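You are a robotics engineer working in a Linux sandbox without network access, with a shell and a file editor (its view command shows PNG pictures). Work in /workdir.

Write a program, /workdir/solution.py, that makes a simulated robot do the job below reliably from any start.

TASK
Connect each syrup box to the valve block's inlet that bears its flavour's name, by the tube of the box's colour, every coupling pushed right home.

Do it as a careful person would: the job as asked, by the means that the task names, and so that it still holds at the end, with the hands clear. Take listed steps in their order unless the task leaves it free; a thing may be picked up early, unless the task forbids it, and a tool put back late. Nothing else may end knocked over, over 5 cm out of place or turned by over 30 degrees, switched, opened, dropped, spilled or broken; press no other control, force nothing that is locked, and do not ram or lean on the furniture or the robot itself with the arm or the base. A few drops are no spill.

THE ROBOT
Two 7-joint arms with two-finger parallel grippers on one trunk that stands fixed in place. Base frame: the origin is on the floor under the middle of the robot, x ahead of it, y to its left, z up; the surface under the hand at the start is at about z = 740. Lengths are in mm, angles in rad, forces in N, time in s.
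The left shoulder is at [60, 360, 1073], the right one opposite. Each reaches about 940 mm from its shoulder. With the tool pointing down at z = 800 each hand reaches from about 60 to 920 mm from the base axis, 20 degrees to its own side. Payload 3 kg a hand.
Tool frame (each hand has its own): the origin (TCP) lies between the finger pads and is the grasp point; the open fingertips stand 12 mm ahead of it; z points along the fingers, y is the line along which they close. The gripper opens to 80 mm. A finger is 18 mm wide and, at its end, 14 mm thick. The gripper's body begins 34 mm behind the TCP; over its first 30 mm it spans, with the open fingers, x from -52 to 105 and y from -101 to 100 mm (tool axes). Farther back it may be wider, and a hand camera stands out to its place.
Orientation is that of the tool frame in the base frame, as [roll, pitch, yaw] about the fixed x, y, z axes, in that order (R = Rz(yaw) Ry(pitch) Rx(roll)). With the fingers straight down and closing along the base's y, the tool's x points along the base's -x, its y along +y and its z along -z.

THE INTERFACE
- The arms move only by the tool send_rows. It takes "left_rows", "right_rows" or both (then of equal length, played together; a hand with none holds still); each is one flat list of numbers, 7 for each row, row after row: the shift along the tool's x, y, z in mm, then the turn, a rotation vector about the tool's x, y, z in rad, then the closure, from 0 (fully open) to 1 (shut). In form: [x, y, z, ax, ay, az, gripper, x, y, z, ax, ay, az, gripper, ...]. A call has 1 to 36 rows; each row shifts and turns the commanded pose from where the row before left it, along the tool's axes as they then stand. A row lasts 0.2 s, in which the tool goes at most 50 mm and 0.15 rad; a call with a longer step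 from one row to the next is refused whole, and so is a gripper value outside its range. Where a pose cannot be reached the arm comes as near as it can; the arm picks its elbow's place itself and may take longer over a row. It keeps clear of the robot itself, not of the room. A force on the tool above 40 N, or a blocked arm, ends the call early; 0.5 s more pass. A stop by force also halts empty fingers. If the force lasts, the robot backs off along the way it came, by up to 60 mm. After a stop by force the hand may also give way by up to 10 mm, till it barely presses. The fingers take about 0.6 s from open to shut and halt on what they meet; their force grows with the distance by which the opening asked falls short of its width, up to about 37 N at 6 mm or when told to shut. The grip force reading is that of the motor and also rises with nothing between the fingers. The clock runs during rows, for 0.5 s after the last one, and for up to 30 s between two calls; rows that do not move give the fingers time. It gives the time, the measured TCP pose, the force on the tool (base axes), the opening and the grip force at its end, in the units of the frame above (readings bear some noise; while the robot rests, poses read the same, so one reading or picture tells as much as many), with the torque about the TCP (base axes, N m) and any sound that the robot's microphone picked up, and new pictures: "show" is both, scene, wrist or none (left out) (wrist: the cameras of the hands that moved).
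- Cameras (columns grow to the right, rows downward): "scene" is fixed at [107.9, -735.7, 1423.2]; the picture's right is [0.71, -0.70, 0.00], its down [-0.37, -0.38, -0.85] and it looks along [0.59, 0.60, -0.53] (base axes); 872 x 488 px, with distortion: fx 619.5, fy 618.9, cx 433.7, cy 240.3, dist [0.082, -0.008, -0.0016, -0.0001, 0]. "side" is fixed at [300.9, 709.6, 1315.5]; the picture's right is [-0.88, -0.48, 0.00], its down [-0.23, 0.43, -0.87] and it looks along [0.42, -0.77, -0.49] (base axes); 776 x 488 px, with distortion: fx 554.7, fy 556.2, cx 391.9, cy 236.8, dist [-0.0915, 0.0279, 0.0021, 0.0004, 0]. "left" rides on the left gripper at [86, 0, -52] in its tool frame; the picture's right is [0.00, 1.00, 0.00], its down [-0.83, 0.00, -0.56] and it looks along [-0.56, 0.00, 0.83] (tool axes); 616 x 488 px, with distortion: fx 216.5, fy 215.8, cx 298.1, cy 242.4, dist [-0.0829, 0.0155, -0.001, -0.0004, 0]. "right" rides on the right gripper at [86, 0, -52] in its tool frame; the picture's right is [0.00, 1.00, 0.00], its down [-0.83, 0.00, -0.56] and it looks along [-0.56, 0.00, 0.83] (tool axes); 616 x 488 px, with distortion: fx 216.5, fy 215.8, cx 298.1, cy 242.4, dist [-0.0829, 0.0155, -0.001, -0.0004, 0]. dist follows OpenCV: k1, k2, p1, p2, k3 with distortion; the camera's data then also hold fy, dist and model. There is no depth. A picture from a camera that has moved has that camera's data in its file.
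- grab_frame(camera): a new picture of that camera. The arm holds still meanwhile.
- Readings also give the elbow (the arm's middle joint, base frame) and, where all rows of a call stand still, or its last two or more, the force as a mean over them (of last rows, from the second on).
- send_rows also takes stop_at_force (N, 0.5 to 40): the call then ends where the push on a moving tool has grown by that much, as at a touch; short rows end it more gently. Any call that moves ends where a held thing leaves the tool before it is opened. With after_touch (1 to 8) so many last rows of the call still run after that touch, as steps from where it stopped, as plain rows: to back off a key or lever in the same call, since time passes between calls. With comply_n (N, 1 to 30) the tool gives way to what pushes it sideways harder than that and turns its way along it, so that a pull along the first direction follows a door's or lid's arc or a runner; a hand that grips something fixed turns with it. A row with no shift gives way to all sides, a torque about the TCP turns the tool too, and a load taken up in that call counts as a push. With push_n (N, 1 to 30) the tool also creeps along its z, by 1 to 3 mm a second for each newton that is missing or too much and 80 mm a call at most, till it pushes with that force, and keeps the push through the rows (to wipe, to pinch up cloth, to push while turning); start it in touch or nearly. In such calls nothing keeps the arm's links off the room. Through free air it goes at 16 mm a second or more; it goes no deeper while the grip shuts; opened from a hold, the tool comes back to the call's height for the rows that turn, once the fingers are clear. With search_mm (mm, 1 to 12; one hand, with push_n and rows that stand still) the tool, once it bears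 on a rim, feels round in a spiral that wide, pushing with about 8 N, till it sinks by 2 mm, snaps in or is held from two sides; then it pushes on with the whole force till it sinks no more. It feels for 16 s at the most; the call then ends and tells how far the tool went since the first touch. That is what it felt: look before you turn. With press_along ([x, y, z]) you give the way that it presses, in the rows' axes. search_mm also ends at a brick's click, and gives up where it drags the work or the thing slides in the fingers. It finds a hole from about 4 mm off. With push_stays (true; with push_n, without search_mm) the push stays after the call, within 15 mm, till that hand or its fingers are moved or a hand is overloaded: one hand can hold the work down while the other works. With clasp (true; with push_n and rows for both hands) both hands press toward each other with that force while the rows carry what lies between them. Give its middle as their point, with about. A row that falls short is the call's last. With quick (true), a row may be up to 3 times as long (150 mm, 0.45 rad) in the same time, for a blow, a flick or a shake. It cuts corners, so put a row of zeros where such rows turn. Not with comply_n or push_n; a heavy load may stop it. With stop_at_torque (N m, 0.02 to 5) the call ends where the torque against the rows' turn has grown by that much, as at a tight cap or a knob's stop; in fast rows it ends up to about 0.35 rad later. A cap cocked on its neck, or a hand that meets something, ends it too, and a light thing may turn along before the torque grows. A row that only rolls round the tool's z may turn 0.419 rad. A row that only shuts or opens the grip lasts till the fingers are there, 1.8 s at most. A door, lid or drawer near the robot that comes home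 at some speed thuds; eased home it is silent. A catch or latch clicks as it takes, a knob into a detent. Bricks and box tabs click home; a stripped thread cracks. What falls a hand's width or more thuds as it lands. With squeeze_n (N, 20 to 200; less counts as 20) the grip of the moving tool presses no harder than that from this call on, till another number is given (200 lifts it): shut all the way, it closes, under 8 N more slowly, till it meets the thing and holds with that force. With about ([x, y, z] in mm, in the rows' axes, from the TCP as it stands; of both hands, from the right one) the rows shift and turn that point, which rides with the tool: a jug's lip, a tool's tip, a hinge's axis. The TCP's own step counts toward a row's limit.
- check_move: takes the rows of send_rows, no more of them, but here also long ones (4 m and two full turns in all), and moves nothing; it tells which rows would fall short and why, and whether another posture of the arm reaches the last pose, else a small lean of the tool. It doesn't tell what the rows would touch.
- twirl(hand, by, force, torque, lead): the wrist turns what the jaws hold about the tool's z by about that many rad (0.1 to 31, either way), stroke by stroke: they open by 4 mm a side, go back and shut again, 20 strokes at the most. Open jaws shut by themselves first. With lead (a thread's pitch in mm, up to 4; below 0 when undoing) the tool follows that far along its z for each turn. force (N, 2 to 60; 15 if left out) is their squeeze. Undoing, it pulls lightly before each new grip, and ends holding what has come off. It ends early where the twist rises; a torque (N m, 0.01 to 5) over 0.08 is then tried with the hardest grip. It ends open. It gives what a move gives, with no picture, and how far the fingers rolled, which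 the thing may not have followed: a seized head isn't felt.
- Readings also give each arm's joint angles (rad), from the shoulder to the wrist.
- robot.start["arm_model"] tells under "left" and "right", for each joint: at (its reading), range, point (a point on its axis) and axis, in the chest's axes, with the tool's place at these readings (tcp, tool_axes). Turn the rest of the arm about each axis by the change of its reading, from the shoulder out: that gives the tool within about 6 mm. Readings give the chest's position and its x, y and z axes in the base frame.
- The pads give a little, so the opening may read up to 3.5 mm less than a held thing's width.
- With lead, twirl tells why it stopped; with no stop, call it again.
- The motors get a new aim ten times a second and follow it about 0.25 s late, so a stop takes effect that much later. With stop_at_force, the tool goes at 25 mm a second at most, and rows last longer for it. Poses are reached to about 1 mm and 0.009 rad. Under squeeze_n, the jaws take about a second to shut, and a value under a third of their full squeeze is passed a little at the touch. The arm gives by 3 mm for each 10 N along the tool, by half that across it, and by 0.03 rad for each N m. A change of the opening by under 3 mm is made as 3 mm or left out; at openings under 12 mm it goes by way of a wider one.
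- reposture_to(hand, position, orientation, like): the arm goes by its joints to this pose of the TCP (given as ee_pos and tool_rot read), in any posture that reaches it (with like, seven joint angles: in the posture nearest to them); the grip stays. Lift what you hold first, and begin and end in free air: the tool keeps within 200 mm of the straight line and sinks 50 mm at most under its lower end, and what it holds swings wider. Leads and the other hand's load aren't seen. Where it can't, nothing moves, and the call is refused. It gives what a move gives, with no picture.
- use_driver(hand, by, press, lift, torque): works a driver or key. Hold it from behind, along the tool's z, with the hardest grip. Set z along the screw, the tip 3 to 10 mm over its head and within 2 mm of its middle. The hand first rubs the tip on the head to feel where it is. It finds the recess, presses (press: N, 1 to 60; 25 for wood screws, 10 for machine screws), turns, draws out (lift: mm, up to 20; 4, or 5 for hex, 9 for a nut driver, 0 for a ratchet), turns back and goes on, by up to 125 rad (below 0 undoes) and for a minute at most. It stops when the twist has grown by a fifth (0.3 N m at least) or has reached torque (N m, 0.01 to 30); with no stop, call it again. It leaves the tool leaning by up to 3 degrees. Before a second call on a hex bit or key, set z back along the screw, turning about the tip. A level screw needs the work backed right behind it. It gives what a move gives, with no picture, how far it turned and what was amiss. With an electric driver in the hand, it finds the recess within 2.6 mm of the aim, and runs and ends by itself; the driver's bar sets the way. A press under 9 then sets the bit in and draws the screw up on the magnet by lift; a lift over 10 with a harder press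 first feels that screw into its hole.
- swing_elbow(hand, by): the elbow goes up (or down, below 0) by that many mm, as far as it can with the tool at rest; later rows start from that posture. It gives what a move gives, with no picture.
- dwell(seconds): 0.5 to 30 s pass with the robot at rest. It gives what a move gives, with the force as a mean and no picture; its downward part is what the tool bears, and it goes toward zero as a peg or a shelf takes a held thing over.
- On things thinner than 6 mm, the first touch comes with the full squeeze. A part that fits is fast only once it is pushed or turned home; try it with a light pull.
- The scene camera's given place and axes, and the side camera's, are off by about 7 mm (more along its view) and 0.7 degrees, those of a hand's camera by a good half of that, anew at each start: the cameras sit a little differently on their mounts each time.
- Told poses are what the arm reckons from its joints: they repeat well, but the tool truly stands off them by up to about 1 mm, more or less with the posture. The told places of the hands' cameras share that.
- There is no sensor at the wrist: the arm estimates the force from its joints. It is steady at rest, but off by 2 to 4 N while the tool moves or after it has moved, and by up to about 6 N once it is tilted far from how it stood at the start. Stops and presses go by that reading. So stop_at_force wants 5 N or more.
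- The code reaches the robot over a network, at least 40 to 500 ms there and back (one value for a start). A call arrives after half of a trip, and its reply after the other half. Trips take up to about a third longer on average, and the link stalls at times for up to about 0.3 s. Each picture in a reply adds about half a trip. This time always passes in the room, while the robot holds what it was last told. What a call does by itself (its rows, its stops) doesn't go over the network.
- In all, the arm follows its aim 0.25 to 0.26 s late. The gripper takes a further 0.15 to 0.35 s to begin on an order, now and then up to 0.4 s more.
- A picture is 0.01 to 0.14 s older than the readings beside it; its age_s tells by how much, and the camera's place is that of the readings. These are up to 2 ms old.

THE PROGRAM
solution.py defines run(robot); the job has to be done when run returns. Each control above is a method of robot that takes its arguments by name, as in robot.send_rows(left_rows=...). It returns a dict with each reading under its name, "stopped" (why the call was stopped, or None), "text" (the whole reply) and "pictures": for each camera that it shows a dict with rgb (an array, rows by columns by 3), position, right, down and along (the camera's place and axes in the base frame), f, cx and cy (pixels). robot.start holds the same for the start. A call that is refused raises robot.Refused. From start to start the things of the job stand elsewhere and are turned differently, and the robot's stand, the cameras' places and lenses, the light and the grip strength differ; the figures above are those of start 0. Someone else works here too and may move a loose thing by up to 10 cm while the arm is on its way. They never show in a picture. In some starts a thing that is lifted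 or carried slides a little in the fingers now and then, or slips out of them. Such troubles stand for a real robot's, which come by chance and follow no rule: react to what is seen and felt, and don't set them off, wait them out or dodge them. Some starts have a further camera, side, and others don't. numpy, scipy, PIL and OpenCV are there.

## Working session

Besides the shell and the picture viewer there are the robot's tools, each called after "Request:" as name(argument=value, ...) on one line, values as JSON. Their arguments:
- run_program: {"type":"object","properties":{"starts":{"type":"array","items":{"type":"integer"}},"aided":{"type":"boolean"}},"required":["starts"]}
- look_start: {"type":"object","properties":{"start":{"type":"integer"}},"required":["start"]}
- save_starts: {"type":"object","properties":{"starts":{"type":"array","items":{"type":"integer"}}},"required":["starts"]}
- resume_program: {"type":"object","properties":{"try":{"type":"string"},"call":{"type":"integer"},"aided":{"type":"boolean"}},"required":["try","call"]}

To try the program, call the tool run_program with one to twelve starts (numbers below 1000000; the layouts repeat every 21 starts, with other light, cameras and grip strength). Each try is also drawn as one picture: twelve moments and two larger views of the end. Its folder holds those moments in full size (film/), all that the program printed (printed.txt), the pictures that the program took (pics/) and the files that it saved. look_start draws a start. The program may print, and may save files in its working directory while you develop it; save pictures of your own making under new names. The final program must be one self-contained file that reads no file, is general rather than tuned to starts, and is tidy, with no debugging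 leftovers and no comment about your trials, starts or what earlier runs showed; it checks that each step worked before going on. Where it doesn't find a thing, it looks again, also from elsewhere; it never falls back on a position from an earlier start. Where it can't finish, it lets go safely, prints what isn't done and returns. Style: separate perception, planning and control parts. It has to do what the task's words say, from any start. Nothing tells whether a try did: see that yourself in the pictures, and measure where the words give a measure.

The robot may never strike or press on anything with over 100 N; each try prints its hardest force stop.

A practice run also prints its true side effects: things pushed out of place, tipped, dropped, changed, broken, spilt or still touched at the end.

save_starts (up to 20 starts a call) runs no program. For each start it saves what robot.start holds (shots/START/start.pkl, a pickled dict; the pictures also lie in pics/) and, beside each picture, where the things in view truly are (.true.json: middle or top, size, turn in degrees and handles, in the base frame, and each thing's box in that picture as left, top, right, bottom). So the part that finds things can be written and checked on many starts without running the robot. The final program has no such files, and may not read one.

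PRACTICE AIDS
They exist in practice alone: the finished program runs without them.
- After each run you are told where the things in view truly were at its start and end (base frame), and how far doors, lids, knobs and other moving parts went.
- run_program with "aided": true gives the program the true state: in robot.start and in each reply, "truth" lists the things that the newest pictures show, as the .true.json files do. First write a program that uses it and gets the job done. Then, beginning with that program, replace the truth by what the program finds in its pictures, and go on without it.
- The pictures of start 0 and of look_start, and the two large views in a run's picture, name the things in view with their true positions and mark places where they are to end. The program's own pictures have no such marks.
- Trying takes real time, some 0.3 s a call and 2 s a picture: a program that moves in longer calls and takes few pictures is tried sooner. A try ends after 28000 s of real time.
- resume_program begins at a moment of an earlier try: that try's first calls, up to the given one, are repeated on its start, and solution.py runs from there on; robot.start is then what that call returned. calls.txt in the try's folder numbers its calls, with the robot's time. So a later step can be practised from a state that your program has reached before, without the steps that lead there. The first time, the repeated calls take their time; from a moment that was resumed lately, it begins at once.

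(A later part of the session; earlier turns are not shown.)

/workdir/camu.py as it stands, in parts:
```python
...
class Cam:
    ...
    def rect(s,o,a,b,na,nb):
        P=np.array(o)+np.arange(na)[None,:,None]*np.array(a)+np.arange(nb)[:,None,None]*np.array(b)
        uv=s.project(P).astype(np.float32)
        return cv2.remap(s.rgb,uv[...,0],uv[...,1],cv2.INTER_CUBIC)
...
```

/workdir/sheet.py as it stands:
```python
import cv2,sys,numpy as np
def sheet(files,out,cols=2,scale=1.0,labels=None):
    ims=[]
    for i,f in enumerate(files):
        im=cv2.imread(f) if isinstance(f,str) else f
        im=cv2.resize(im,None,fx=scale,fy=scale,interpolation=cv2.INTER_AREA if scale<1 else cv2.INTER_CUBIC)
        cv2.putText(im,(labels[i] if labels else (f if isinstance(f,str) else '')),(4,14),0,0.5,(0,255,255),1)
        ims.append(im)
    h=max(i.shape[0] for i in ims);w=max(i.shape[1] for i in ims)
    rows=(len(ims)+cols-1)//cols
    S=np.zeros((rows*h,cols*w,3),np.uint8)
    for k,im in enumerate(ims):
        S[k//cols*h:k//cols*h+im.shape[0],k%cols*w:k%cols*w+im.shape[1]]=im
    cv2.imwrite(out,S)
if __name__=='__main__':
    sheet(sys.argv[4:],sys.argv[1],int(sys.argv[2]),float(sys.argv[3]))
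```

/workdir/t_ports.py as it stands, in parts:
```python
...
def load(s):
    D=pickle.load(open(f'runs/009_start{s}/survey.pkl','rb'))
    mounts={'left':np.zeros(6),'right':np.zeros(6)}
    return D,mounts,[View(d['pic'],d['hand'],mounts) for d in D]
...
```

```bash
cd /workdir; cat src/j_hands.py src/k_job.py
```

```text
# ---------------------------------------------------------------------------------------------
# Control: handling couplings
# ---------------------------------------------------------------------------------------------

GIVE = 0.28     # how far the arm yields, in mm for each N
WIGGLE = rad(2) * np.array([(1, 0), (-1, 1), (-1, -1), (1, -1), (1, 1), (-1, 1), (-1, -1), (1, -1), (0, 1)])


class Fitter(Crew):
    def spy(self):  #D
        pass  #D
  #D
    def take(self, arm, pose, grip):
        """Goes down to a pose and shuts the fingers. Tells whether they hold a thing of the expected width."""
        arm.closure = 1 - grip.opening / 80
        above = shifted(pose, 22 * UP)
        arm.travel(self.way_to(arm, above, 0.0 if np.linalg.norm(arm.pose[0] - pose[0]) < 80 else 95.0), 30.0, rest=1)
        arm.settle(above, 0.8)
        arm.move([shifted(pose, -grip.press * UP)], 4.0, stop_at_force=12.0, rest=1)
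        miss = (arm.pose[0] - pose[0]).round(1), arm.force  #D
        if arm.pose[0][2] < pose[0][2] + 2.8:
            arm.set_opening(0.0, squeeze_n=grip.squeeze)
        print("   grip", *miss, arm.width)  #D
        if not grip.widths[0] < arm.width < grip.widths[1]:
            self.let_go(arm, grip.opening)
            return False
        arm.grip, arm.way_down = grip, pose
        return True

    def last_look(self, arm, sight, pose, grip):
        """The coupling as measured with one more look from just above a pose."""
        arm.closure = 1 - grip.opening / 80
        view = self.look(arm, shifted(pose, 65 * UP))
        coupling = fit_coupling(sight.views + [view], sight.coupling)
        alone = coupling and fit_coupling([view, view], coupling)
        if not alone or alone.misfit > 0.25 or np.linalg.norm(coupling.centre - sight.coupling.centre) > 5:
            raise Mishap("the coupling is no longer where it was")
        return rested(self.scene, coupling)

    def let_go(self, arm, opening, rise=30.0):
        arm.grip = None
        arm.set_opening(opening)
        arm.move([shifted(arm.pose, rise * UP)], 8.0, stop_at_force=12.0)

    def lower(self, arm, pose):
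        """Carries what is held over the other tubes to a place on the table. Tells if it got down there."""
        arm.draw(raised(arm.pose, self.scene.table_z + 90))
        arm.draw(raised(pose, self.scene.table_z + 90))
        arm.move([shifted(pose, 0.5 * UP)], 5.0, stop_at_force=8.0)
        arm.check_hold()
        return arm.pose[0][2] < pose[0][2] + 3

    def move_by_ends(self, arm, sight, place, tight):
        """Moves a coupling by its end faces, pushing tubes aside with it where the place is tight."""
        for turn, tilt, reach in end_grasps(self.scene, sight.coupling)[:12]:
            pose = end_grasp(sight.coupling, turn, tilt, reach)
            goal = end_grasp(place, np.sign(turn) * np.pi / 2, min(tilt, rad(15)), reach)
            if turn * place.heading < 0 and arm.reaches(self.way_to(arm, pose) + [goal]):
                break
        else:
            return False
        print(f"  moving it to {place.centre[:2].round()} {tight} by {np.degrees([turn, tilt]).round()}")  #D
        coupling = self.last_look(arm, sight, pose, BY_ENDS)
        if not self.take(arm, end_grasp(coupling, turn, tilt, reach), BY_ENDS):
            return False
        if self.lower(arm, goal) and tight:
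            for aside in (27, -27, 0):
                arm.ease(shifted(goal, aside * across(place.heading) + UP))
        self.let_go(arm, BY_ENDS.opening)
        return True

    def move_by_tube(self, arm, sight, place, tried):
        """Moves a coupling by the tube behind it: roughly to a place or, with no place, a little way ahead."""
        for spot, turn, tilt in tube_grasps(self.scene, sight, tried)[:12]:
            if place:
                target = Coupling(spot.colour, place.at(-np.linalg.norm(sight.coupling.centre - spot.centre)), place.heading)
            else:
                run = free_run(self.scene, sight, spot)
                target = Coupling(spot.colour, spot.at(run), spot.heading)
                if run < 40:
                    continue
            pose, goal = tube_grasp(spot, turn, tilt), tube_grasp(target, turn, tilt)
            goal = shifted(goal, 3 * UP - max(8 - self.scene.room(goal), 0) * level(0.0))
            if arm.reaches(self.way_to(arm, pose) + [goal]):
                break
        else:
            return False
        print(f"  hauling it to {target.centre[:2].round()} from {spot.centre.round(1)} {np.degrees([spot.heading, turn, tilt]).round()} {bool(place)}")  #D
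        tried.append(spot.centre)
        if not self.take(arm, pose, BY_TUBE):
            return False
        if place:
            self.lower(arm, goal)
        else:
            arm.ease(shifted(pose, 3 * UP))
            arm.ease(goal)
        self.let_go(arm, BY_TUBE.opening)
        return True

    def fetch(self, arm, tube, end, stretch, take=True):
        """Brings a loose end into a stretch and, with take, grasps it there to plug it. Tells whether it was moved."""
        tried, fumbled = [], False
        for attempt in range(8):
            sight = self.inspect(arm, end)
            if sight is None:
                raise Mishap("the coupling is not where it was expected")
            end = tube.note(end, sight.coupling)
            trouble = "the fingers missed it" if fumbled else hindrance(self.scene, sight, fussy=attempt < 2)
            print(f"  coupling {tube.colour} at {end.centre.round(1)}, heading {np.degrees(end.heading):.0f} pitch {np.degrees(end.pitch):.0f}: {trouble}")  #D
            if stretch.holds(end) and not take:
                return attempt > 0
            if stretch.holds(end) and not trouble and arm.reaches(self.way_to(arm, plug_grasp(end))):
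                end = tube.note(end, self.last_look(arm, sight, plug_grasp(end), BY_SIDES))
                fumbled = not self.take(arm, plug_grasp(end), BY_SIDES)
                if fumbled:
                    continue
                arm.tip = (end.at(BODY / 2 + NOSE) - arm.pose[0]) @ arm.pose[1] * [1, 0, 1]
                return attempt > 0
            if pinned(self.scene, sight):
                self.move_by_tube(arm, sight, None, tried)
                continue
            place, tight = next(free_places(self.scene, sight, stretch, tried), (None, False))
            if place is None:
                raise Mishap("there is no place to lay the coupling")
            if self.move_by_ends(arm, sight, place, tight):
                tried.append(place.centre)
                end, fumbled = tube.note(end, place), False
            elif self.move_by_tube(arm, sight, place, tried):
                end, fumbled = tube.note(end, place), False
        raise Mishap("the coupling could not be freed")

    def lift_out(self, arm, side, y):
        """Draws the held tube out along its lane from under all else, till it hangs free."""
        lane, outward = arm.pose[0][0], tool_axes(side * np.pi / 2, PLUG_TILT)
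        for back, height in ((120, 120), (120, 200), (50, 300), (50, 590)):
            x = np.clip(lane, self.scene.edges[0] + 70, self.scene.face_x - back)
            arm.draw(backed_off(self.scene, (np.array([x, y, self.scene.table_z + height]), outward)))

    def lay_out(self, arm, side, port):
        """Sets the hanging end down on the given side of a port, and lays the tube toward the port."""
        x, y, z = self.scene.face_x, port.centre[1], self.scene.table_z
        axes = tool_axes(0.0, PLUG_TILT)
        far = side * min(side * y + 455, self.scene.brink(side) - 60)
        while self.scene.clearance(np.array([x - 50, far, z + 100])) < 40:
            x -= 10
        arm.travel([(np.array([x - 50, far, z + 590]), axes)], 15.0, 0.06, rest=8)
        self.spy()  #D
        arm.travel([(np.array([x - 50, far, z + 510]), axes), (np.array([x - 80, y + side * 90, z + 135]), axes)], 16.0)
        self.spy()  #D
        arm.way_down = resting_pose(self.scene, y - side * 100, -side, 45.0)

    def locate(self, arm, port):
        """Measures a port again, from where the held tube does not hide it."""
        axes = tool_axes(port.heading, PLUG_TILT)
        nearer = np.sign((arm.pose[0] - port.centre) @ across(port.heading)) or arm.side
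        views = []
        for offset in np.array([80, 125, 45, -80]) * nearer:
            pose = backed_off(self.scene, (port.centre - 95 * port.way_in + offset * across(port.heading) + 70 * UP, axes))
            if arm.side * pose[0][1] > -165:
                views.append(arm.look(self.way_to(arm, pose, 120.0), 25.0))
                pairs = sightings(views, port)
                if pairs:
                    centre = at_height(*pairs[0], port.centre)
                    print(f"  port off by {(centre - port.centre).round(1)}")  #D
                    if len(pairs) > 1:
                        port.centre = triangulate(pairs, port.centre)[0]
                    if len(pairs) > 1 or np.linalg.norm(centre - port.centre) < 2.5:
                        return
        raise Mishap("the port is not where it was")

    def push_home(self, arm, port, axes, search):
        """Feels the held coupling into a port, and pushes till it snaps in. Tells whether it then stands a pull."""
        def pose(depth):
            return port.centre + depth * port.way_in - axes @ arm.tip, axes

        def depth():
            return float((arm.pose[0] - pose(0)[0]) @ port.way_in)

        def press(push, wiggle=False):
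            """Steers the force toward a straight push; the wiggle takes the friction out of it."""
            to_tool = arm.pose[1].T
            rows = [[*to_tool @ (GIVE * (arm.force - unloaded + push * port.way_in)), 0, 0, 0, 1.0]]
            rows += [[0, 0, 0, *to_tool @ (nod * across(port.heading) + shake * UP), 1.0] for nod, shake in WIGGLE if wiggle]
            arm.send(rows + arm.still(2), about=(arm.tip - 7 * to_tool @ port.way_in).tolist())
            arm.check_hold()
            log.append(f"{depth():.1f}/{(arm.force - unloaded) @ port.way_in:.0f}{'!' * ('snap' in arm.reply['text'])}")  #D
            return "snap" in arm.reply["text"]

        arm.travel([shifted(pose(-45), 25 * UP), pose(-30)], 20.0, rest=1)
        unloaded = arm.force
        if not arm.move([pose(-8)], 5.0, stop_at_force=10.0, rest=1):
            arm.settle(pose(-8))
            unloaded = arm.force
        arm.send(arm.still(3), push_n=8.0, search_mm=search, press_along=(axes.T @ port.way_in).tolist())
        snapped, found = "snap" in arm.reply["text"], depth()
        log = [f"found {depth():.1f} off {(arm.pose[0] - pose(depth())[0]).round(1)}"]  #D
        for push in (12, 15, 17, 18, 19, 20, 21, 22, 24, 26, 28):
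            if snapped or found < 3.0 or depth() > found + 11.0:
                break
            snapped = press(push, wiggle=push > 12)
        if found >= 3.0:
            press(10.0)
            press(0.0)
            press(-8.0)
        holds = snapped and (arm.force - unloaded) @ port.way_in > 4 or arm.move([pose(-30)], 3.0, stop_at_force=8.0)
        if holds:
            press(8.0)
            press(0.0)
        print('   ', *log, bool(holds))  #D
        return bool(holds)

    def plug(self, arm, port):
        for search in (6.0, 11.0):
            self.locate(arm, port)
            for roll in (0, 7, 14, 20):
                axes = plug_axes(port, -arm.side * rad(roll))
                if arm.reaches([(port.centre + depth * port.way_in - axes @ arm.tip, axes) for depth in (-30, NOSE + 15)]):
                    break
            else:
                raise Mishap("the port is out of reach")
            if self.push_home(arm, port, axes, search):
                port.plugged = True
                return self.let_go(arm, BY_SIDES.opening)
        raise Mishap("the coupling did not take in the port")

    def stand_down(self, arm):
        """Puts down what a hand holds, opens it, and takes it up out of the tubes."""
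        try:
            if arm.grip:
                for pose in self.way_to(arm, raised(arm.way_down, self.scene.table_z + 110), 110.0):
                    arm.draw(pose)
                self.lower(arm, arm.way_down)
        except Mishap as mishap:
            print(f"While putting a tube down: {mishap}.")
            if arm.grip:
                arm.ease((np.array([*arm.pose[0][:2], self.scene.table_z + 50]), arm.pose[1]))
        if arm.grip or arm.pose[0][2] < self.scene.table_z + 200:
            self.let_go(arm, BY_ENDS.opening if arm.grip is BY_ENDS else BY_SIDES.opening + 5, 70.0)

# ---------------------------------------------------------------------------------------------
# The job
# ---------------------------------------------------------------------------------------------

class Job(Fitter):
    def order(self):
        """First the tube whose inlet is farthest from the arm on its box's side, then from the block outward."""
        first = min(self.scene.tubes, key=lambda tube: tube.side * tube.inlet.centre[1])
        return sorted(self.scene.tubes, key=lambda tube: (tube is not first, abs(tube.box.centre - self.scene.middle)[1]))

    def earlier(self, tube):
        return self.order()[:self.order().index(tube)]

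    def stretch(self, side, tubes, least, near, far=np.inf):
        """The stretch that begins so far out from where the loops of some tubes hang."""
        loops = max((side * port.centre[1] for tube in tubes for port in (tube.box, tube.inlet)), default=-np.inf)
        far = min(far, self.scene.brink(side) - 50)
        return Stretch(side, min(loops + least, far - 70), min(loops + near, far - 40), far)

    def keep_in_reach(self, tubes):
        """Draws the outer ends of tubes well out from where the earlier ones will hang, as one may drag another."""
        tubes = [tube for tube in reversed(tubes) if tube.ends and len(tube.open_ports) == 2]
        waiting = sorted(tubes, key=lambda tube: -tube.side)
        for _ in range(3 * len(tubes)):
            if waiting:
                tube = waiting.pop(0)
                stretch = self.stretch(tube.side, self.earlier(tube), 170, 250)
                if self.fetch(self.call_on(tube.side), tube, tube.outer_end, stretch, take=False):
                    waiting += [other for other in tubes if other.side != tube.side and other not in waiting]

    def expect_tail(self, tube, port, side):
        centre = np.array([self.scene.face_x - 150, port.centre[1] + side * 420, self.scene.table_z + 8])
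        tube.ends = [Coupling(tube.colour, centre, side * np.pi / 2)]

    def plug_first(self, tube):
        """The first tube goes straight to its box. A later one is drawn out from under the loops, and goes to its inlet."""
        arm, side = self.call_on(tube.side), tube.side
        looped = [other for other in self.scene.tubes if len(other.open_ports) < 2]
        stretch = self.stretch(side, looped, 100, 160)
        self.fetch(arm, tube, tube.outer_end, stretch)
        y = side * max(side * arm.pose[0][1], stretch.near + 40)
        arm.way_down = resting_pose(self.scene, side * max(side * y, side * tube.box.centre[1]) + side * 40, side)
        arm.travel([shifted(arm.pose, 30 * UP)], 10.0)
        if self.earlier(tube):
            self.lift_out(arm, side, y)
            self.lay_out(arm, side, tube.inlet)
            self.plug(arm, tube.inlet)
            self.expect_tail(tube, tube.inlet, side)
        else:
            self.plug(arm, tube.box)
            self.expect_tail(tube, tube.box, -side)

    def plug_second(self, tube):
        port, anchor, side = (tube.box, tube.inlet, tube.side) if tube.inlet.plugged else (tube.inlet, tube.box, -tube.side)
        arm, far = self.call_on(side), side * anchor.centre[1] + 470
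        looped = [other for other in self.scene.tubes if not other.open_ports]
        self.fetch(arm, tube, tube.ends[0], self.stretch(side, looped, -np.inf, 100, far))
        arm.way_down = resting_pose(self.scene, side * (far - 20), side)
        arm.travel([shifted(arm.pose, 30 * UP)], 10.0)
        self.plug(arm, port)
        tube.ends = []

    def connect(self, tube):
        if not tube.ends:
            raise Mishap("no loose end of the tube is in sight")
        if len(tube.open_ports) == 2:
            later = self.order()[len(self.earlier(tube)) + 1:]
            self.keep_in_reach([other for other in later if other.side == tube.side or not self.earlier(tube)])
            self.save()  #D
            self.plug_first(tube)
            self.save()  #D
        self.plug_second(tube)
        self.save()  #D

    def save(self):  #D
        pass  #D
  #D
    def work(self):
        """Connects tube after tube. After a mishap, and at the end, it looks at how all things stand."""
        tries, unsure, checked = {tube: 0 for tube in self.scene.tubes}, False, False
        for _ in range(8 * len(tries)):
            tube = next((tube for tube in self.order() if tube.open_ports and tries[tube] < 6), None)
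            try:
                if unsure:
                    for arm in self.arms.values():
                        self.stand_down(arm)
                if unsure or (tube is None and not checked):
                    self.scan()
                    unsure, checked = False, True
                elif tube:
                    print("== tube", tube.colour)  #D
                    tries[tube], checked = tries[tube] + 1, False
                    self.connect(tube)
                else:
                    return
            except (Mishap, self.robot.Refused) as mishap:
                print(f"MISHAP {mishap}")
                unsure = True

    def finish(self):
        """Takes the hands away, and tells what is not done."""
        for arm in self.arms.values():
            try:
                if self.scene:
                    self.stand_down(arm)
                self.park(arm)
            except (Mishap, self.robot.Refused) as mishap:
                print(f"The {arm.hand} arm is not parked: {mishap}.")
        if self.scene is None:
            print("Not done: no tube is connected.")
        for tube in self.scene.tubes if self.scene else []:
            for port in tube.open_ports:
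                print(f"Not done: the tube of box {tube.colour + 1} from the left is not in its {'box' if port.on_box else 'inlet'}.")


def run(robot):
    job = Job(robot)
    try:
        job.survey()
        job.work()
    except (Mishap, robot.Refused) as mishap:
        print(f"Giving up: {mishap}.")
    finally:
        job.finish()
```

```bash
cd /workdir; ls runs | tail -30; cat lg.sh; cat pic.py; cat ed.py; ls runs/$(ls runs | tail -1) | head -30; ls shots/0 shots/0/pics; head -c 1500 shots/0/pics/*scene*.true.json; nproc
```

```text
010_start28
011_start0
012_start0
012_start16
012_start28
013_start0
014_start0
015_start0
016_start0
017_start0
018_start0
019_start0
020_start0
020_start16
020_start18
020_start4
021_start4
022_start16
023_start16
024_start16
025_start16
026_start16
027_start21
027_start22
027_start25
027_start31
027_start34
027_start37
027_start40
027_start49
#!/bin/bash
# lg.sh RUN [from] [to]
python3 - "$@" <<'PY'
import sys,re
a=int(sys.argv[2]) if len(sys.argv)>2 else 0; b=int(sys.argv[3]) if len(sys.argv)>3 else 10**6
for l in open(f'/workdir/runs/{sys.argv[1]}/log.txt'):
    m=re.match(r'\[(\d+) (\d+)s\]',l)
    if m and a<=int(m[1])<=b:
        l=re.sub(r'(?<=.)\[\d+ \d+s\]','',l); l=re.sub(r' \d+s\]',']',l,count=1); l=re.sub(r' +',' ',l).replace('[ ','[').replace('coupling ','c').replace('heading','h').replace('pitch','p').replace('it is too ','').replace('there is no room for the','no room').replace('moving it to','->').replace('. ',' ').replace('.]',']')
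        print(l.rstrip()[:150])
PY
# pic.py RUN call_from call_to [n] [scale]: pictures taken between those calls
import glob,os,sys,json,re
from sheet import sheet
D='runs/'+sys.argv[1]; a,b=int(sys.argv[2]),int(sys.argv[3]); n=int(sys.argv[4]) if len(sys.argv)>4 else 6; sc=float(sys.argv[5]) if len(sys.argv)>5 else 0.7
num=lambda f:int(os.path.basename(f).split('_')[0])
fs=sorted(glob.glob(D+'/pics/*.png'),key=num)
idx={}
if os.path.exists(D+'/shots.txt'):
    cs=[int(l) for l in open(D+'/shots.txt')]
    own=[f for f in fs if num(f)>0][-len(cs):]
    idx={f:c for f,c in zip(own,cs)}
else: idx={f:num(f) for f in fs}
sel=[f for f in fs if a<=idx.get(f,-1)<=b]
print([idx[f] for f in sel])
if len(sel)>n: sel=[sel[round(i*(len(sel)-1)/(n-1))] for i in range(n)]
sheet(sel,'view/a.jpg',3,sc,[f'{idx[f]} '+os.path.basename(f) for f in sel])
def sub(p,a,b):
    p='/workdir/src/'+p+'.py'; s=open(p).read(); assert s.count(a)==1,(p,s.count(a),a); open(p,'w').write(s.replace(a,b))
def cut(p,a,b,new):
    p='/workdir/src/'+p+'.py'; s=open(p).read(); i=s.index(a); j=s.index(b,i) if b else len(s); open(p,'w').write(s[:i]+new+s[j:])
calls.txt
film
film.png
log.txt
pics
printed.txt
solution.py
state131.pkl
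state176.pkl
state179.pkl
state24.pkl
state248.pkl
state286.pkl
state291.pkl
state326.pkl
state357.pkl
state394.pkl
state419.pkl
state457.pkl
state719.pkl
state88.pkl
shots/0:
pics
start.pkl

shots/0/pics:
000_left.json
000_left.png
000_left.true.json
000_right.json
000_right.png
000_right.true.json
000_scene.json
000_scene.png
000_scene.true.json
000_side.json
000_side.png
000_side.true.json
{"time_s": 0.0, "things": [{"name": "red tube", "centre": [730.0, 8.0, 744.0], "corners": [[719.0, 256.0, 748.0], [719.0, 256.0, 748.0], [762.0, -239.0, 748.0], [762.0, -239.0, 748.0]], "top_z": 748.0, "box": [301, 215, 495, 318]}, {"name": "red coupling", "centre": [718.0, 281.0, 748.0], "size": [16.0, 16.0, 54.0], "yaw": 100.0, "tilt": 90, "foot_top_z": [740.0, 756.0], "box": [286, 206, 304, 218]}, {"name": "red coupling", "centre": [769.0, -263.0, 748.0], "size": [16.0, 16.0, 54.0], "yaw": 71.0, "tilt": 90, "foot_top_z": [740.0, 756.0], "box": [493, 314, 525, 330]}, {"name": "yellow tube", "centre": [654.0, -217.0, 744.0], "corners": [[610.0, 27.0, 748.0], [610.0, 27.0, 748.0], [707.0, -460.0, 748.0], [707.0, -460.0, 748.0]], "top_z": 748.0, "box": [324, 285, 589, 411]}, {"name": "yellow coupling", "centre": [610.0, 52.0, 748.0], "size": [16.0, 16.0, 54.0], "yaw": 9.0, "tilt": 90, "foot_top_z": [740.0, 756.0], "box": [306, 272, 328, 288]}, {"name": "yellow coupling", "centre": [711.0, -484.0, 748.0], "size": [16.0, 16.0, 54.0], "yaw": 50.0, "tilt": 90, "foot_top_z": [740.0, 756.0], "box": [588, 406, 629, 431]}, {"name": "green tube", "centre": [773.0, -106.0, 744.0], "corners": [[752.0, 142.0, 748.0], [752.0, 142.0, 748.0], [792.0, -354.0, 748.0], [792.0, -354.0, 748.0]], "top_z": 748.0, "box": [347, 231, 562, 344]}, {"name": "green coupling", "centre": [749.0, 167.0, 748.0], "size":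 [16.0, 16.0, 54.0], "yaw": 91.0, "tilt": 90, "foot_top_z": [740.0, 756.0], "box": [330, 222
```

```bash
cd /workdir; cat tops.py | head -40; cat sheet.py; python3 - <<'E'
import json,glob
import numpy as np
for s in range(20):
    things={}
    for f in glob.glob(f'shots/{s}/pics/*.true.json'):
        for t in json.load(open(f))['things']:
            things[(t['name'],tuple(t['centre']))]=t
    out=[]
    for c in 'red yellow green blue purple'.split():
        cs=sorted([t for (n,_),t in things.items() if n==c+' coupling'],key=lambda t:-t['centre'][1])
        tb=[t for (n,_),t in things.items() if n==c+' tube']
        out.append(c[0]+':'+' '.join(f"({t['centre'][0]:.0f},{t['centre'][1]:.0f})" for t in cs)+f"z{tb[0]['top_z']:.0f}")
    blk=[t for (n,_),t in things.items() if 'block' in n]
    print(s,int(blk[0]['centre'][1]),' '.join(out))
print(set(n for n,_ in things))
E
```

```text
import sys,glob,os
from camu import *
from sheet import sheet
# tops.py RUN first last [every]
D=sys.argv[1]; a,b=int(sys.argv[2]),int(sys.argv[3]); ev=int(sys.argv[4]) if len(sys.argv)>4 else 3
fs=sorted(f[:-4] for f in glob.glob(D+'/pics/*.png') if ('left' in f or 'right' in f) and a<=int(os.path.basename(f).split('_')[0])<=b)
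fs=[f for f in fs if json.load(open(f+'.json'))['position'][2]>895][::ev]
ims=[];lab=[]
for f in fs:
    c=Cam.load(f)
    ims.append(c.rect([820,c.p[1]+230,745],[0,-1,0],[-1,0,0],460,310)[:,:,::-1].copy()); lab.append(os.path.basename(f)+' y%.0f'%c.p[1])
sheet(ims,'view/a.jpg',3,1,lab)
import cv2,sys,numpy as np
def sheet(files,out,cols=2,scale=1.0,labels=None):
    ims=[]
    for i,f in enumerate(files):
        im=cv2.imread(f) if isinstance(f,str) else f
        im=cv2.resize(im,None,fx=scale,fy=scale,interpolation=cv2.INTER_AREA if scale<1 else cv2.INTER_CUBIC)
        cv2.putText(im,(labels[i] if labels else (f if isinstance(f,str) else '')),(4,14),0,0.5,(0,255,255),1)
        ims.append(im)
    h=max(i.shape[0] for i in ims);w=max(i.shape[1] for i in ims)
    rows=(len(ims)+cols-1)//cols
    S=np.zeros((rows*h,cols*w,3),np.uint8)
    for k,im in enumerate(ims):
        S[k//cols*h:k//cols*h+im.shape[0],k%cols*w:k%cols*w+im.shape[1]]=im
    cv2.imwrite(out,S)
if __name__=='__main__':
    sheet(sys.argv[4:],sys.argv[1],int(sys.argv[2]),float(sys.argv[3]))Traceback (most recent call last):
  File "<stdin>", line 14, in <module>
IndexError: list index out of range
```

```bash
cd /workdir; ./lg.sh 027_start49 400 700; echo; ./lg.sh 027_start21 400 700; cat runs/027_start21/printed.txt | tail -30
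```

```text
[402] grip [-0.2 -0.1 -0.2] [-0.7 1.7 1.9] 15.5
[404] port off by [0.2 0.3 0 ]
[417] found 10.3 off [0 -0.3 -0.1] 10.7/-10 11.8/-11 14.7/-7 18.5/-4! 18.6/-8 18.6/-2 18.6/5 18.6/-3 18.6/-2 True
[419] saved
[419] == tube 0
[419] saved
[424] c0 at [683.3 506.3 748.1], h 95 p 0: None
[431] grip [-0.3 0.5 -0.4] [1.5 0.1 3.4] 14.9
[440] port off by [0.6 -0 0 ]
[455] found 10.8 off [0 -0.2 -1.3] 10.8/-11 11.5/-12 12.1/-12 15.7/-6! 15.7/-10 15.7/-3 15.6/8 15.7/-6 15.7/-1 True
[457] saved
[460] c0 at [670.8 472.9 748.1], h 72 p 0: None
[468] grip [-0.2 0.4 -0.1] [1.8 0.1 1.3] 15.5
[470] port off by [-1.5 1.1 0 ]
[485] STOP stopped in row 4 (left hand): the force on the tool passed its limit at 40 N (the readings are from after the
[489] found 4.3 off [-0.4 2.7 -0.7] 5.2/-8 8.6/-4 9.9/-12 10.7/-14 11.2/-17 11.8/-17 12.6/-18 13.6/-20 14.3/-18 15.6/-5 15.5/-11 15.5/0 13.7/4 False
[490] port off by [3.1 -1.6 0 ]
[491] port off by [3.1 -1.6 0 ]
[504] STOP stopped in row 8 (left hand): the force on the tool passed its limit at 40 N (the readings are from after the
[506] STOP stopped in row 4 (left hand): the force on the tool passed its limit at 40 N (the readings are from after the
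[512] found 13.2 off [0.1 -0.3 0.5] 13.2/-11 13.5/-11 14.5/-15 14.7/-17 15.1/-15 16.7/1 19.1/-12 20.4/-2 23.8/-9 28.4/-11 28.5/-8 28.6/0 28.5/4 False
[512] MISHAP the cdid not take in the port
[539] box looked for 0 True Port(centre=array([847.2, 352.5, 792.4]), on_box=True, h=0.16580627893946132, plugged=False)
[539] == tube 0
[542] c0 at [676.1 479.5 748.1], h 77 p 0: None
[550] grip [-0.2 0.6 -0.1] [1.2 -0.8 1.4] 15.5
[553] port off by [0.2 0.1 0 ]
[571] found 11.7 off [-0.6 3.6 1.8] 11.7/-8 12.9/-11 14.5/-9 17.3/-10 19.7/-11 22.2/-12 24.9/-9 24.9/-9 24.6/-2 23.9/2 False
[575] port off by [11.2 4.6 0 ]
[575] MISHAP the port is not where it was
[602] box looked for 0 True Port(centre=array([858.7, 357 , 792.7]), on_box=True, h=0.13962634015954636, plugged=False)
[602] == tube 0
[605] c0 at [675.1 482.7 750.3], h 78 p -1: None
[613] grip [-0.3 -0.2 0.1] [1.7 -0.7 0.9] 15.5
[615] port off by [-1 0.9 0 ]
[627] STOP stopped in row 9 (left hand): the force on the tool passed its limit at 40 N (the readings are from after the
[628] STOP stopped in row 5 (left hand): the force on the tool passed its limit at 40 N (the readings are from after the
[633] found 10.9 off [-0 0.1 -0.1] 11.1/-10 12.1/-10 13.2/-12 15.2/-11 17.6/-12 18.2/-1 20.0/-0 23.4/-9 23.4/-10 23.0/-0 22.3/1 False
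[634] port off by [10.1 1.6 0 ]
[635] port off by [10.1 1.6 0 ]
[636] port off by [10.1 1.6 0 ]
[637] port off by [10.1 1.6 0 ]
[658] found 11.5 off [-0.1 0.5 -0.5] 11.7/-11 12.6/-13 13.1/-29 11.8/-8 13.4/-12 15.0/-18 16.5/-13 18.5/-15 21.2/-14 24.6/-13 24.5/-10 24.2/-2 22.3/1 
[658] MISHAP the cdid not take in the port
[684] box looked for 0 True Port(centre=array([880.3, 359.4, 792.7]), on_box=True, h=0.12217304763960307, plugged=False)
[684] == tube 0
[687] c0 at [675.7 483 748.1], h 78 p 0: None
[695] grip [0.1 -0.5 0.2] [2.5 0.4 2.2] 15.5
[697] port off by [-0 0.2 0 ]

[408] found 11.4 off [0 0.6 -0.1] 11.5/-10 12.0/-13 12.4/-14 13.0/-14 16.8/-10! 17.3/-10 17.3/-0 17.3/6 17.3/-3 17.2/-4 True
[410] saved
[410] == tube 0
[410] saved
[415] c0 at [677.8 454.1 748.2], h 94 p 0: None
[423] grip [0.9 -0.2 -0.6] [-1.4 -0.2 -0.1] 14.8
[432] port off by [1.1 -0.6 0 ]
[447] STOP stopped in row 8 (left hand): the force on the tool passed its limit at 40 N (the readings are from after the
[452] found 5.0 off [0 2.2 -6.5] 5.0/-10 6.0/-8 6.9/-14 7.7/-15 9.5/-11 10.5/-20 11.3/-18 12.1/-19 13.4/-16 19.0/-0! 19.0/-5 19.1/-5 18.9/9 19.1/-7 19
[454] saved
[455] STOP stopped in row 5 (left hand): the force on the tool passed its limit at 40 N (the readings are from after the
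[455] MISHAP the left arm was stopped: stopped in row 5 (left hand): the force on the tool passed its limit at 40 N (the readings are from after the s
[474] box looked for 0 True Port(centre=array([832.9, 311.9, 792.9]), on_box=True, h=-0.034906585039886584, plugged=False)
[474] == tube 0
[477] c0 at [618.6 400.9 748.2], h 73 p 0: None
[482] grip [0 -0.2 -0.2] [-1.3 -0.4 -0.7] 15.6
[484] port off by [-0.5 1.4 0 ]
[501] found 10.7 off [0 0.8 0.4] 10.8/-12 11.1/-9 12.5/-21 12.3/-10 13.8/-16 14.3/-19 15.6/-15 20.7/-5! 20.8/-11 20.7/-3 19.9/8 20.0/-4 20.1/-2 True
[503] saved
[455] MISHAP the left arm was stopped: stopped in row 5 (left hand): the force on the tool passe
```

```bash
cd /workdir; sed -n 440,458p runs/027_start21/calls.txt | cut -c1-260; ls runs/027_start21/pics | awk -F_ '{print $1}' | uniq | tail -30 | tr '\n' ' '; ls runs/027_start21/film; head -c 600 runs/027_start21/pics/$(ls runs/027_start21/pics | grep -v true | grep json | tail -1)
```

```text
440 1101.6 s send_rows
441 1104.5 s send_rows
442 1107.5 s send_rows
443 1110.5 s send_rows
444 1113.4 s send_rows
445 1116.4 s send_rows
446 1119.3 s send_rows
447 1121.3 s send_rows
448 1122.5 s send_rows
449 1123.7 s send_rows
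450 1124.8 s send_rows
451 1126.0 s send_rows
452 1127.1 s send_rows
453 1128.5 s send_rows
454 1130.4 s send_rows
455 1131.9 s send_rows
456 1132.9 s send_rows
457 1136.2 s send_rows
458 1139.2 s send_rows
507 511 512 513 514 515 518 519 520 521 522 525 526 527 528 529 530 531 533 538 559 560 561 562 563 565 566 567 568 569 00_0s.png
01_36s.png
02_96s.png
03_144s.png
04_220s.png
05_323s.png
06_446s.png
07_626s.png
08_867s.png
09_1022s.png
10_1193s.png
11_1327s.png
{"position": [604.1, 29.9, 950.4], "right": [-0.0046, 1.0, -0.0026], "down": [0.9109, 0.0053, 0.4125], "along": [0.4125, -0.0005, -0.9109], "f": 216.5, "cx": 298.1, "cy": 242.4, "fy": 215.8, "dist": [-0.0829, 0.0155, -0.001, -0.0004, 0], "model": "radial", "age_s": 0.117}
```

View /workdir/runs/027_start21/film.png

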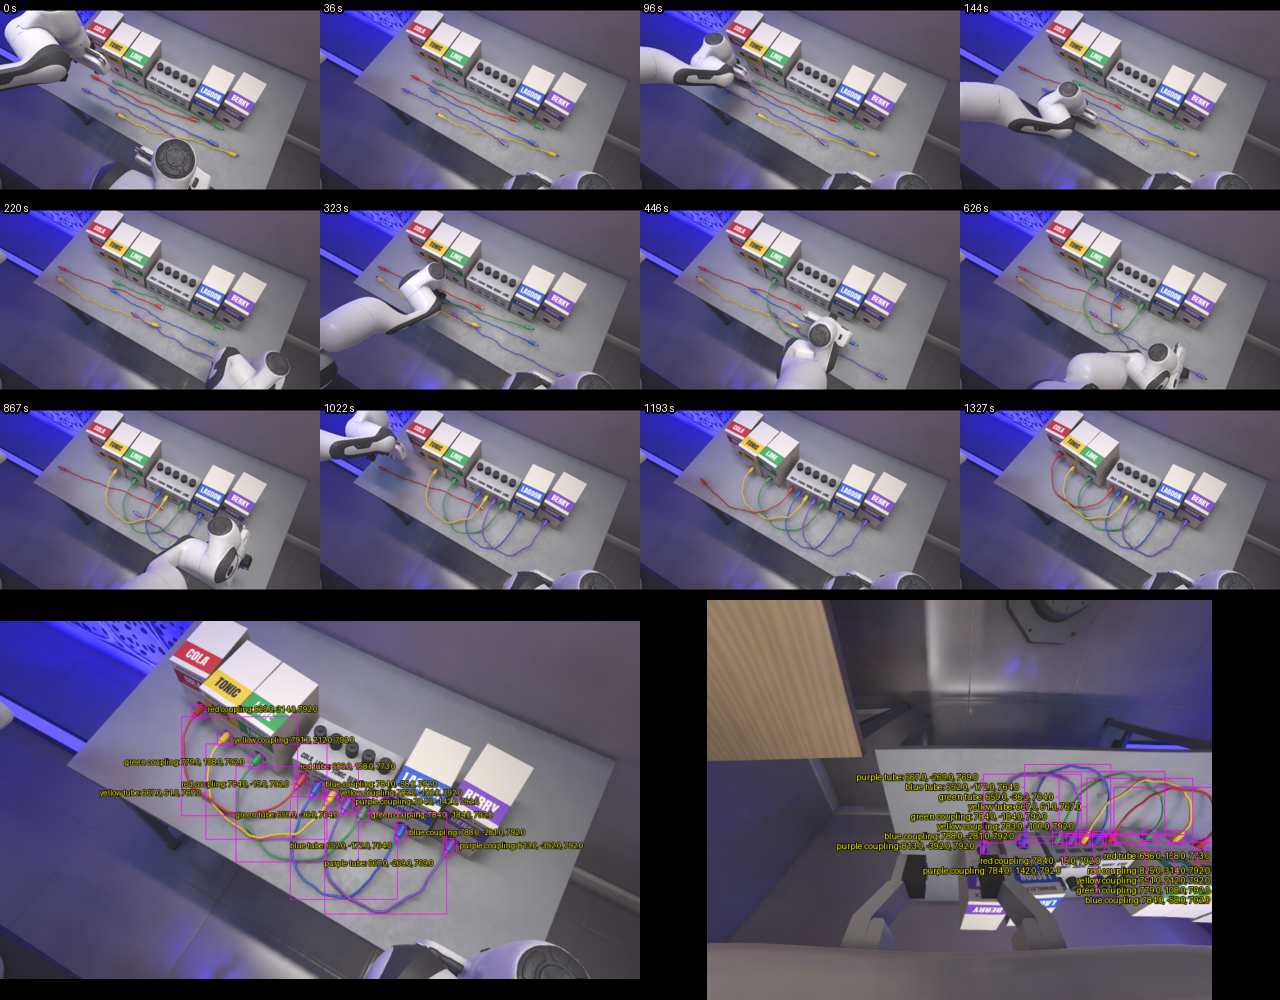

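```bash
cd /workdir; nproc; for d in runs/027*; do echo $d $(ls -l --time-style=+%H:%M:%S $d/*.pkl $d/log.txt $d/film.png| awk '{print $6}' | sort | sed -n '1p;$p') $(wc -l < $d/calls.txt) $(ls $d/pics/*.png | wc -l) $(tail -1 $d/calls.txt); done; python3 - <<'E'
import json,glob
for f in glob.glob(f'shots/3/pics/*.true.json'):
    print(f,[t['name'] for t in json.load(open(f))['things']])
for t in json.load(open('shots/3/pics/000_scene.true.json'))['things']:
    if 'coupling' not in t['name'] and 'tube' not in t['name']: print(t)
E
```

```text
2
runs/027_start21 00:00:00 18:07:08 518 153 518 1326.8 s reposture_to
runs/027_start22 00:00:00 18:50:36 920 271 920 2503.4 s send_rows
runs/027_start25 00:00:00 18:11:04 606 205 606 1557.0 s send_rows
runs/027_start31 00:00:00 18:08:32 509 191 509 1450.2 s reposture_to
runs/027_start34 00:00:00 18:20:20 599 207 599 1697.3 s send_rows
runs/027_start37 00:00:00 18:12:16 561 207 561 1606.6 s reposture_to
runs/027_start40 00:00:00 18:19:29 672 306 672 1855.9 s reposture_to
runs/027_start49 00:00:00 18:36:32 734 211 734 2038.9 s reposture_to
shots/3/pics/000_side.true.json ['red tube', 'red coupling', 'red coupling', 'yellow tube', 'yellow coupling', 'yellow coupling', 'green tube', 'green coupling', 'green coupling', 'blue tube', 'blue coupling', 'blue coupling', 'purple tube', 'purple coupling', 'purple coupling', 'lagoon syrup box']
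shots/3/pics/000_scene.true.json ['red tube', 'red coupling', 'red coupling', 'yellow tube', 'yellow coupling', 'yellow coupling', 'green tube', 'green coupling', 'green coupling', 'blue tube', 'blue coupling', 'blue coupling', 'purple tube', 'purple coupling', 'purple coupling', 'lagoon syrup box']
shots/3/pics/000_right.true.json ['red tube', 'red coupling', 'red coupling', 'yellow tube', 'yellow coupling', 'yellow coupling', 'green tube', 'green coupling', 'green coupling', 'blue tube', 'blue coupling', 'blue coupling', 'purple tube', 'purple coupling', 'purple coupling', 'lagoon syrup box']
shots/3/pics/000_left.true.json ['red tube', 'red coupling', 'red coupling', 'yellow tube', 'yellow coupling', 'yellow coupling', 'green tube', 'green coupling', 'green coupling', 'blue tube', 'blue coupling', 'blue coupling', 'purple tube', 'purple coupling', 'purple coupling', 'lagoon syrup box']
{'name': 'lagoon syrup box', 'centre': [880.0, -230.0, 840.0], 'size': [105.0, 170.0, 200.0], 'yaw': -90.0, 'tilt': 0, 'foot_top_z': [740.0, 940.0], 'box': [510, 119, 642, 297]}
```

```bash
cd /workdir; cat > lay.py <<'E'
import json,glob
import numpy as np
import matplotlib
matplotlib.use('Agg')
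import matplotlib.pyplot as plt
fig,ax=plt.subplots(7,3,figsize=(16,11))
for s in range(20):
    things={}
    for f in glob.glob(f'shots/{s}/pics/*.true.json'):
        for t in json.load(open(f))['things']:
            things[(t['name'],tuple(t['centre']))]=t
    out=[]
    b=[t for (n,_),t in things.items() if 'lagoon' in n]
    b=b[0]['centre'][1]+180 if b else None
    for c in 'red yellow green blue purple'.split():
        cs=sorted([t for (n,_),t in things.items() if n==c+' coupling'],key=lambda t:-t['centre'][1])
        out.append(c[0]+':'+' '.join(f"({t['centre'][0]:.0f},{t['centre'][1]-(b or 0):.0f})" for t in cs))
    print(s,b,' '.join(out))
E
python3 lay.py || (sed -i '/matplotlib/d;/plt/d' lay.py; python3 lay.py); cat camu.py | head -50; cat exp_plug.py
```

```text
0 None r:(718,281) (769,-263) y:(610,52) (711,-484) g:(749,167) (794,-379) b:(702,160) (711,-387) p:(635,276) (643,-271)
1 None r:(746,340) (720,-207) y:(573,182) (661,-359) g:(760,220) (762,-328) b:(705,218) (707,-331) p:(656,285) (670,-263)
2 None r:(727,284) (720,-264) y:(636,262) (612,-286) g:(762,169) (753,-379) b:(704,153) (678,-394) p:(686,296) (670,-251)
3 -50.0 r:(749,420) (783,-123) y:(623,303) (585,-244) g:(772,229) (764,-319) b:(726,230) (720,-317) p:(702,372) (672,-175)
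4 50.0 r:(734,350) (751,-197) y:(591,266) (662,-272) g:(771,213) (762,-335) b:(692,186) (723,-361) p:(680,298) (575,-240)
5 None r:(704,294) (731,-252) y:(620,181) (599,-367) g:(754,201) (741,-347) b:(699,203) (671,-342) p:(744,378) (557,-130)
6 0.0 r:(755,415) (732,-133) y:(624,308) (649,-222) g:(776,292) (743,-255) b:(701,206) (656,-340) p:(680,397) (520,-121)
7 None r:(739,337) (724,-211) y:(570,160) (643,-383) g:(765,185) (747,-363) b:(696,226) (701,-322) p:(658,339) (564,-197)
8 None r:(768,308) (718,-238) y:(622,237) (620,-311) g:(770,214) (744,-333) b:(694,205) (711,-342) p:(641,357) (666,-191)
9 None r:(717,304) (724,-244) y:(607,124) (657,-417) g:(760,166) (739,-382) b:(700,198) (705,-350) p:(660,318) (602,-224)
10 None r:(723,332) (722,-216) y:(571,253) (633,-292) g:(768,182) (748,-366) b:(637,257) (711,-285) p:(677,313) (663,-233)
11 -50.0 r:(730,401) (721,-147) y:(627,252) (580,-294) g:(743,280) (750,-268) b:(693,263) (693,-286) p:(644,369) (620,-179)
12 -50.0 r:(722,409) (765,-130) y:(586,221) (654,-322) g:(777,219) (750,-327) b:(755,313) (715,-233) p:(698,334) (630,-208)
13 None r:(735,301) (722,-247) y:(640,162) (666,-385) g:(768,197) (736,-350) b:(706,185) (704,-363) p:(608,240) (617,-308)
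14 None r:(752,306) (718,-241) y:(601,174) (600,-374) g:(760,125) (725,-422) b:(769,221) (699,-318) p:(710,329) (665,-217)
15 0.0 r:(723,411) (719,-137) y:(643,229) (598,-317) g:(760,229) (742,-318) b:(668,242) (702,-304) p:(707,330) (671,-217)
16 None r:(753,371) (718,-176) y:(616,173) (595,-374) g:(755,168) (764,-380) b:(701,127) (690,-421) p:(680,280) (537,-243)
17 -100.0 r:(741,416) (731,-132) y:(646,207) (597,-339) g:(765,227) (744,-320) b:(689,285) (664,-262) p:(659,379) (686,-168)
18 None r:(750,199) (783,-344) y:(646,41) (674,-506) g:(772,44) (760,-504) b:(693,106) (722,-441) p:(595,111) (616,-436)
19 None r:(716,271) (723,-277) y:(635,283) (636,-265) g:(752,189) (749,-359) b:(691,149) (684,-400) p:(679,314) (654,-234)
import numpy as np, cv2, json
class Cam:
    def __init__(s,d,rgb=None):
        s.p=np.array(d['position'],float); M=np.column_stack([d['right'],d['down'],d['along']]).astype(float)
        u,_,v=np.linalg.svd(M); s.R=u@v
        s.K=np.array([[d['f'],0,d['cx']],[0,d.get('fy',d['f']),d['cy']],[0,0,1.]]); s.D=np.array(d.get('dist',[0]*5),float); s.rgb=d.get('rgb',rgb)
    @staticmethod
    def load(stem):
        return Cam(json.load(open(stem+'.json')),cv2.imread(stem+'.png')[:,:,::-1].copy())
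    def project(s,P):
        P=np.asarray(P,float); q=(P-s.p)@s.R; x=q[...,0]/q[...,2]; y=q[...,1]/q[...,2]
        k1,k2,p1,p2,k3=s.D; r=x*x+y*y; g=1+r*(k1+r*(k2+r*k3))
        return np.stack([s.K[0,0]*(x*g+2*p1*x*y+p2*(r+2*x*x))+s.K[0,2],s.K[1,1]*(y*g+p1*(r+2*y*y)+2*p2*x*y)+s.K[1,2]],-1)
    def ray(s,uv):
        uv=np.asarray(uv,float).reshape(-1,1,2)
        n=cv2.undistortPointsIter(uv,s.K,s.D,None,None,(3,50,1e-9)).reshape(-1,2)
        d=np.c_[n,np.ones(len(n))]@s.R.T
        return d/np.linalg.norm(d,axis=1)[:,None]
    def hit(s,uv,axis,val):
        d=s.ray(uv); return s.p+d*((val-s.p[axis])/d[:,axis])[:,None]
    def rect(s,o,a,b,na,nb):
        P=np.array(o)+np.arange(na)[None,:,None]*np.array(a)+np.arange(nb)[:,None,None]*np.array(b)
        uv=s.project(P).astype(np.float32)
        return cv2.remap(s.rgb,uv[...,0],uv[...,1],cv2.INTER_CUBIC)
def tri(obs):
    A=np.zeros((3,3));b=np.zeros(3)
    for c,uv in obs:
        d=c.ray(uv)[0];M=np.eye(3)-np.outer(d,d);A+=M;b+=M@c.p
    X=np.linalg.solve(A,b); return X,[np.round(c.project(X)-uv,1) for c,uv in obs]
import sys; sys.path.insert(0,'/workdir')
from dev import *
def experiment(robot,mode):
    spy,job,save=begin(robot,'/workdir/runs/020_start16/state246.pkl')
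    arm=job.arms[1]; arm.closure=1.0
    port=job.scene.tubes[1].inlet
    R0=plug_axes(port,0); p0=arm.pose[0]; f0=np.array([0.9,0.5,-2.5]); m0=np.array([-0.1,-0.05,-0.19])
    def st(tag=''):
        print(tag,(arm.pose[0]-p0).round(1),np.degrees(Rotation.from_matrix(arm.pose[1]@R0.T).as_rotvec()).round(1),(arm.force-f0).round(1),(1000*(arm.reading('moment')-m0)).round(0),arm.width,'SNAP'*('snap' in arm.reply['text']))
    def go(d,turns=()):
        R=arm.pose[1]
        rows=[[*R.T@d,0,0,0,1.0]]+[[0,0,0,*R.T@np.radians(r),1.0] for r in turns]
        arm.send(rows+arm.still(2),about=(R.T@[36,0,-8.5]).tolist()); st(str(d.round(1)))
        return 'snap' in arm.reply['text']
    st('start')
    W={'twist':[(4,0,0)]*2+[(-4,0,0)]*4+[(4,0,0)]*2,
       'cone':[(0,2,0),(0,-2,2),(0,-2,-2),(0,2,-2),(0,2,2),(0,-2,2),(0,-2,-2),(0,2,-2),(0,0,2)]}[mode]
    for F,w in ((12,0),(15,0),(15,1),(17,1),(17,1),(19,1),(19,1),(21,1),(21,1),(23,1),(23,1)):
        if go(0.28*(arm.force-f0+[F,0,0]),W if w else ()): returnTraceback (most recent call last):
  File "/workdir/lay.py", line 3, in <module>
    import matplotlib
ModuleNotFoundError: No module named 'matplotlib'
```

```bash
cd /workdir; cat > lay2.py <<'E'
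from camu import *
from sheet import sheet
ims=[];lab=[]
for s in range(20):
    c=Cam.load(f'shots/{s}/pics/000_scene')
    ims.append(c.rect([820,500,744],[0,-1.6,0],[-1.6,0,0],660,200)[:,:,::-1].copy()); lab.append(str(s))
sheet(ims[:10],'view/a.jpg',2,1,lab[:10]); sheet(ims[10:],'view/b.jpg',2,1,lab[10:])
E
python3 lay2.py
```

```text
(no output)
```

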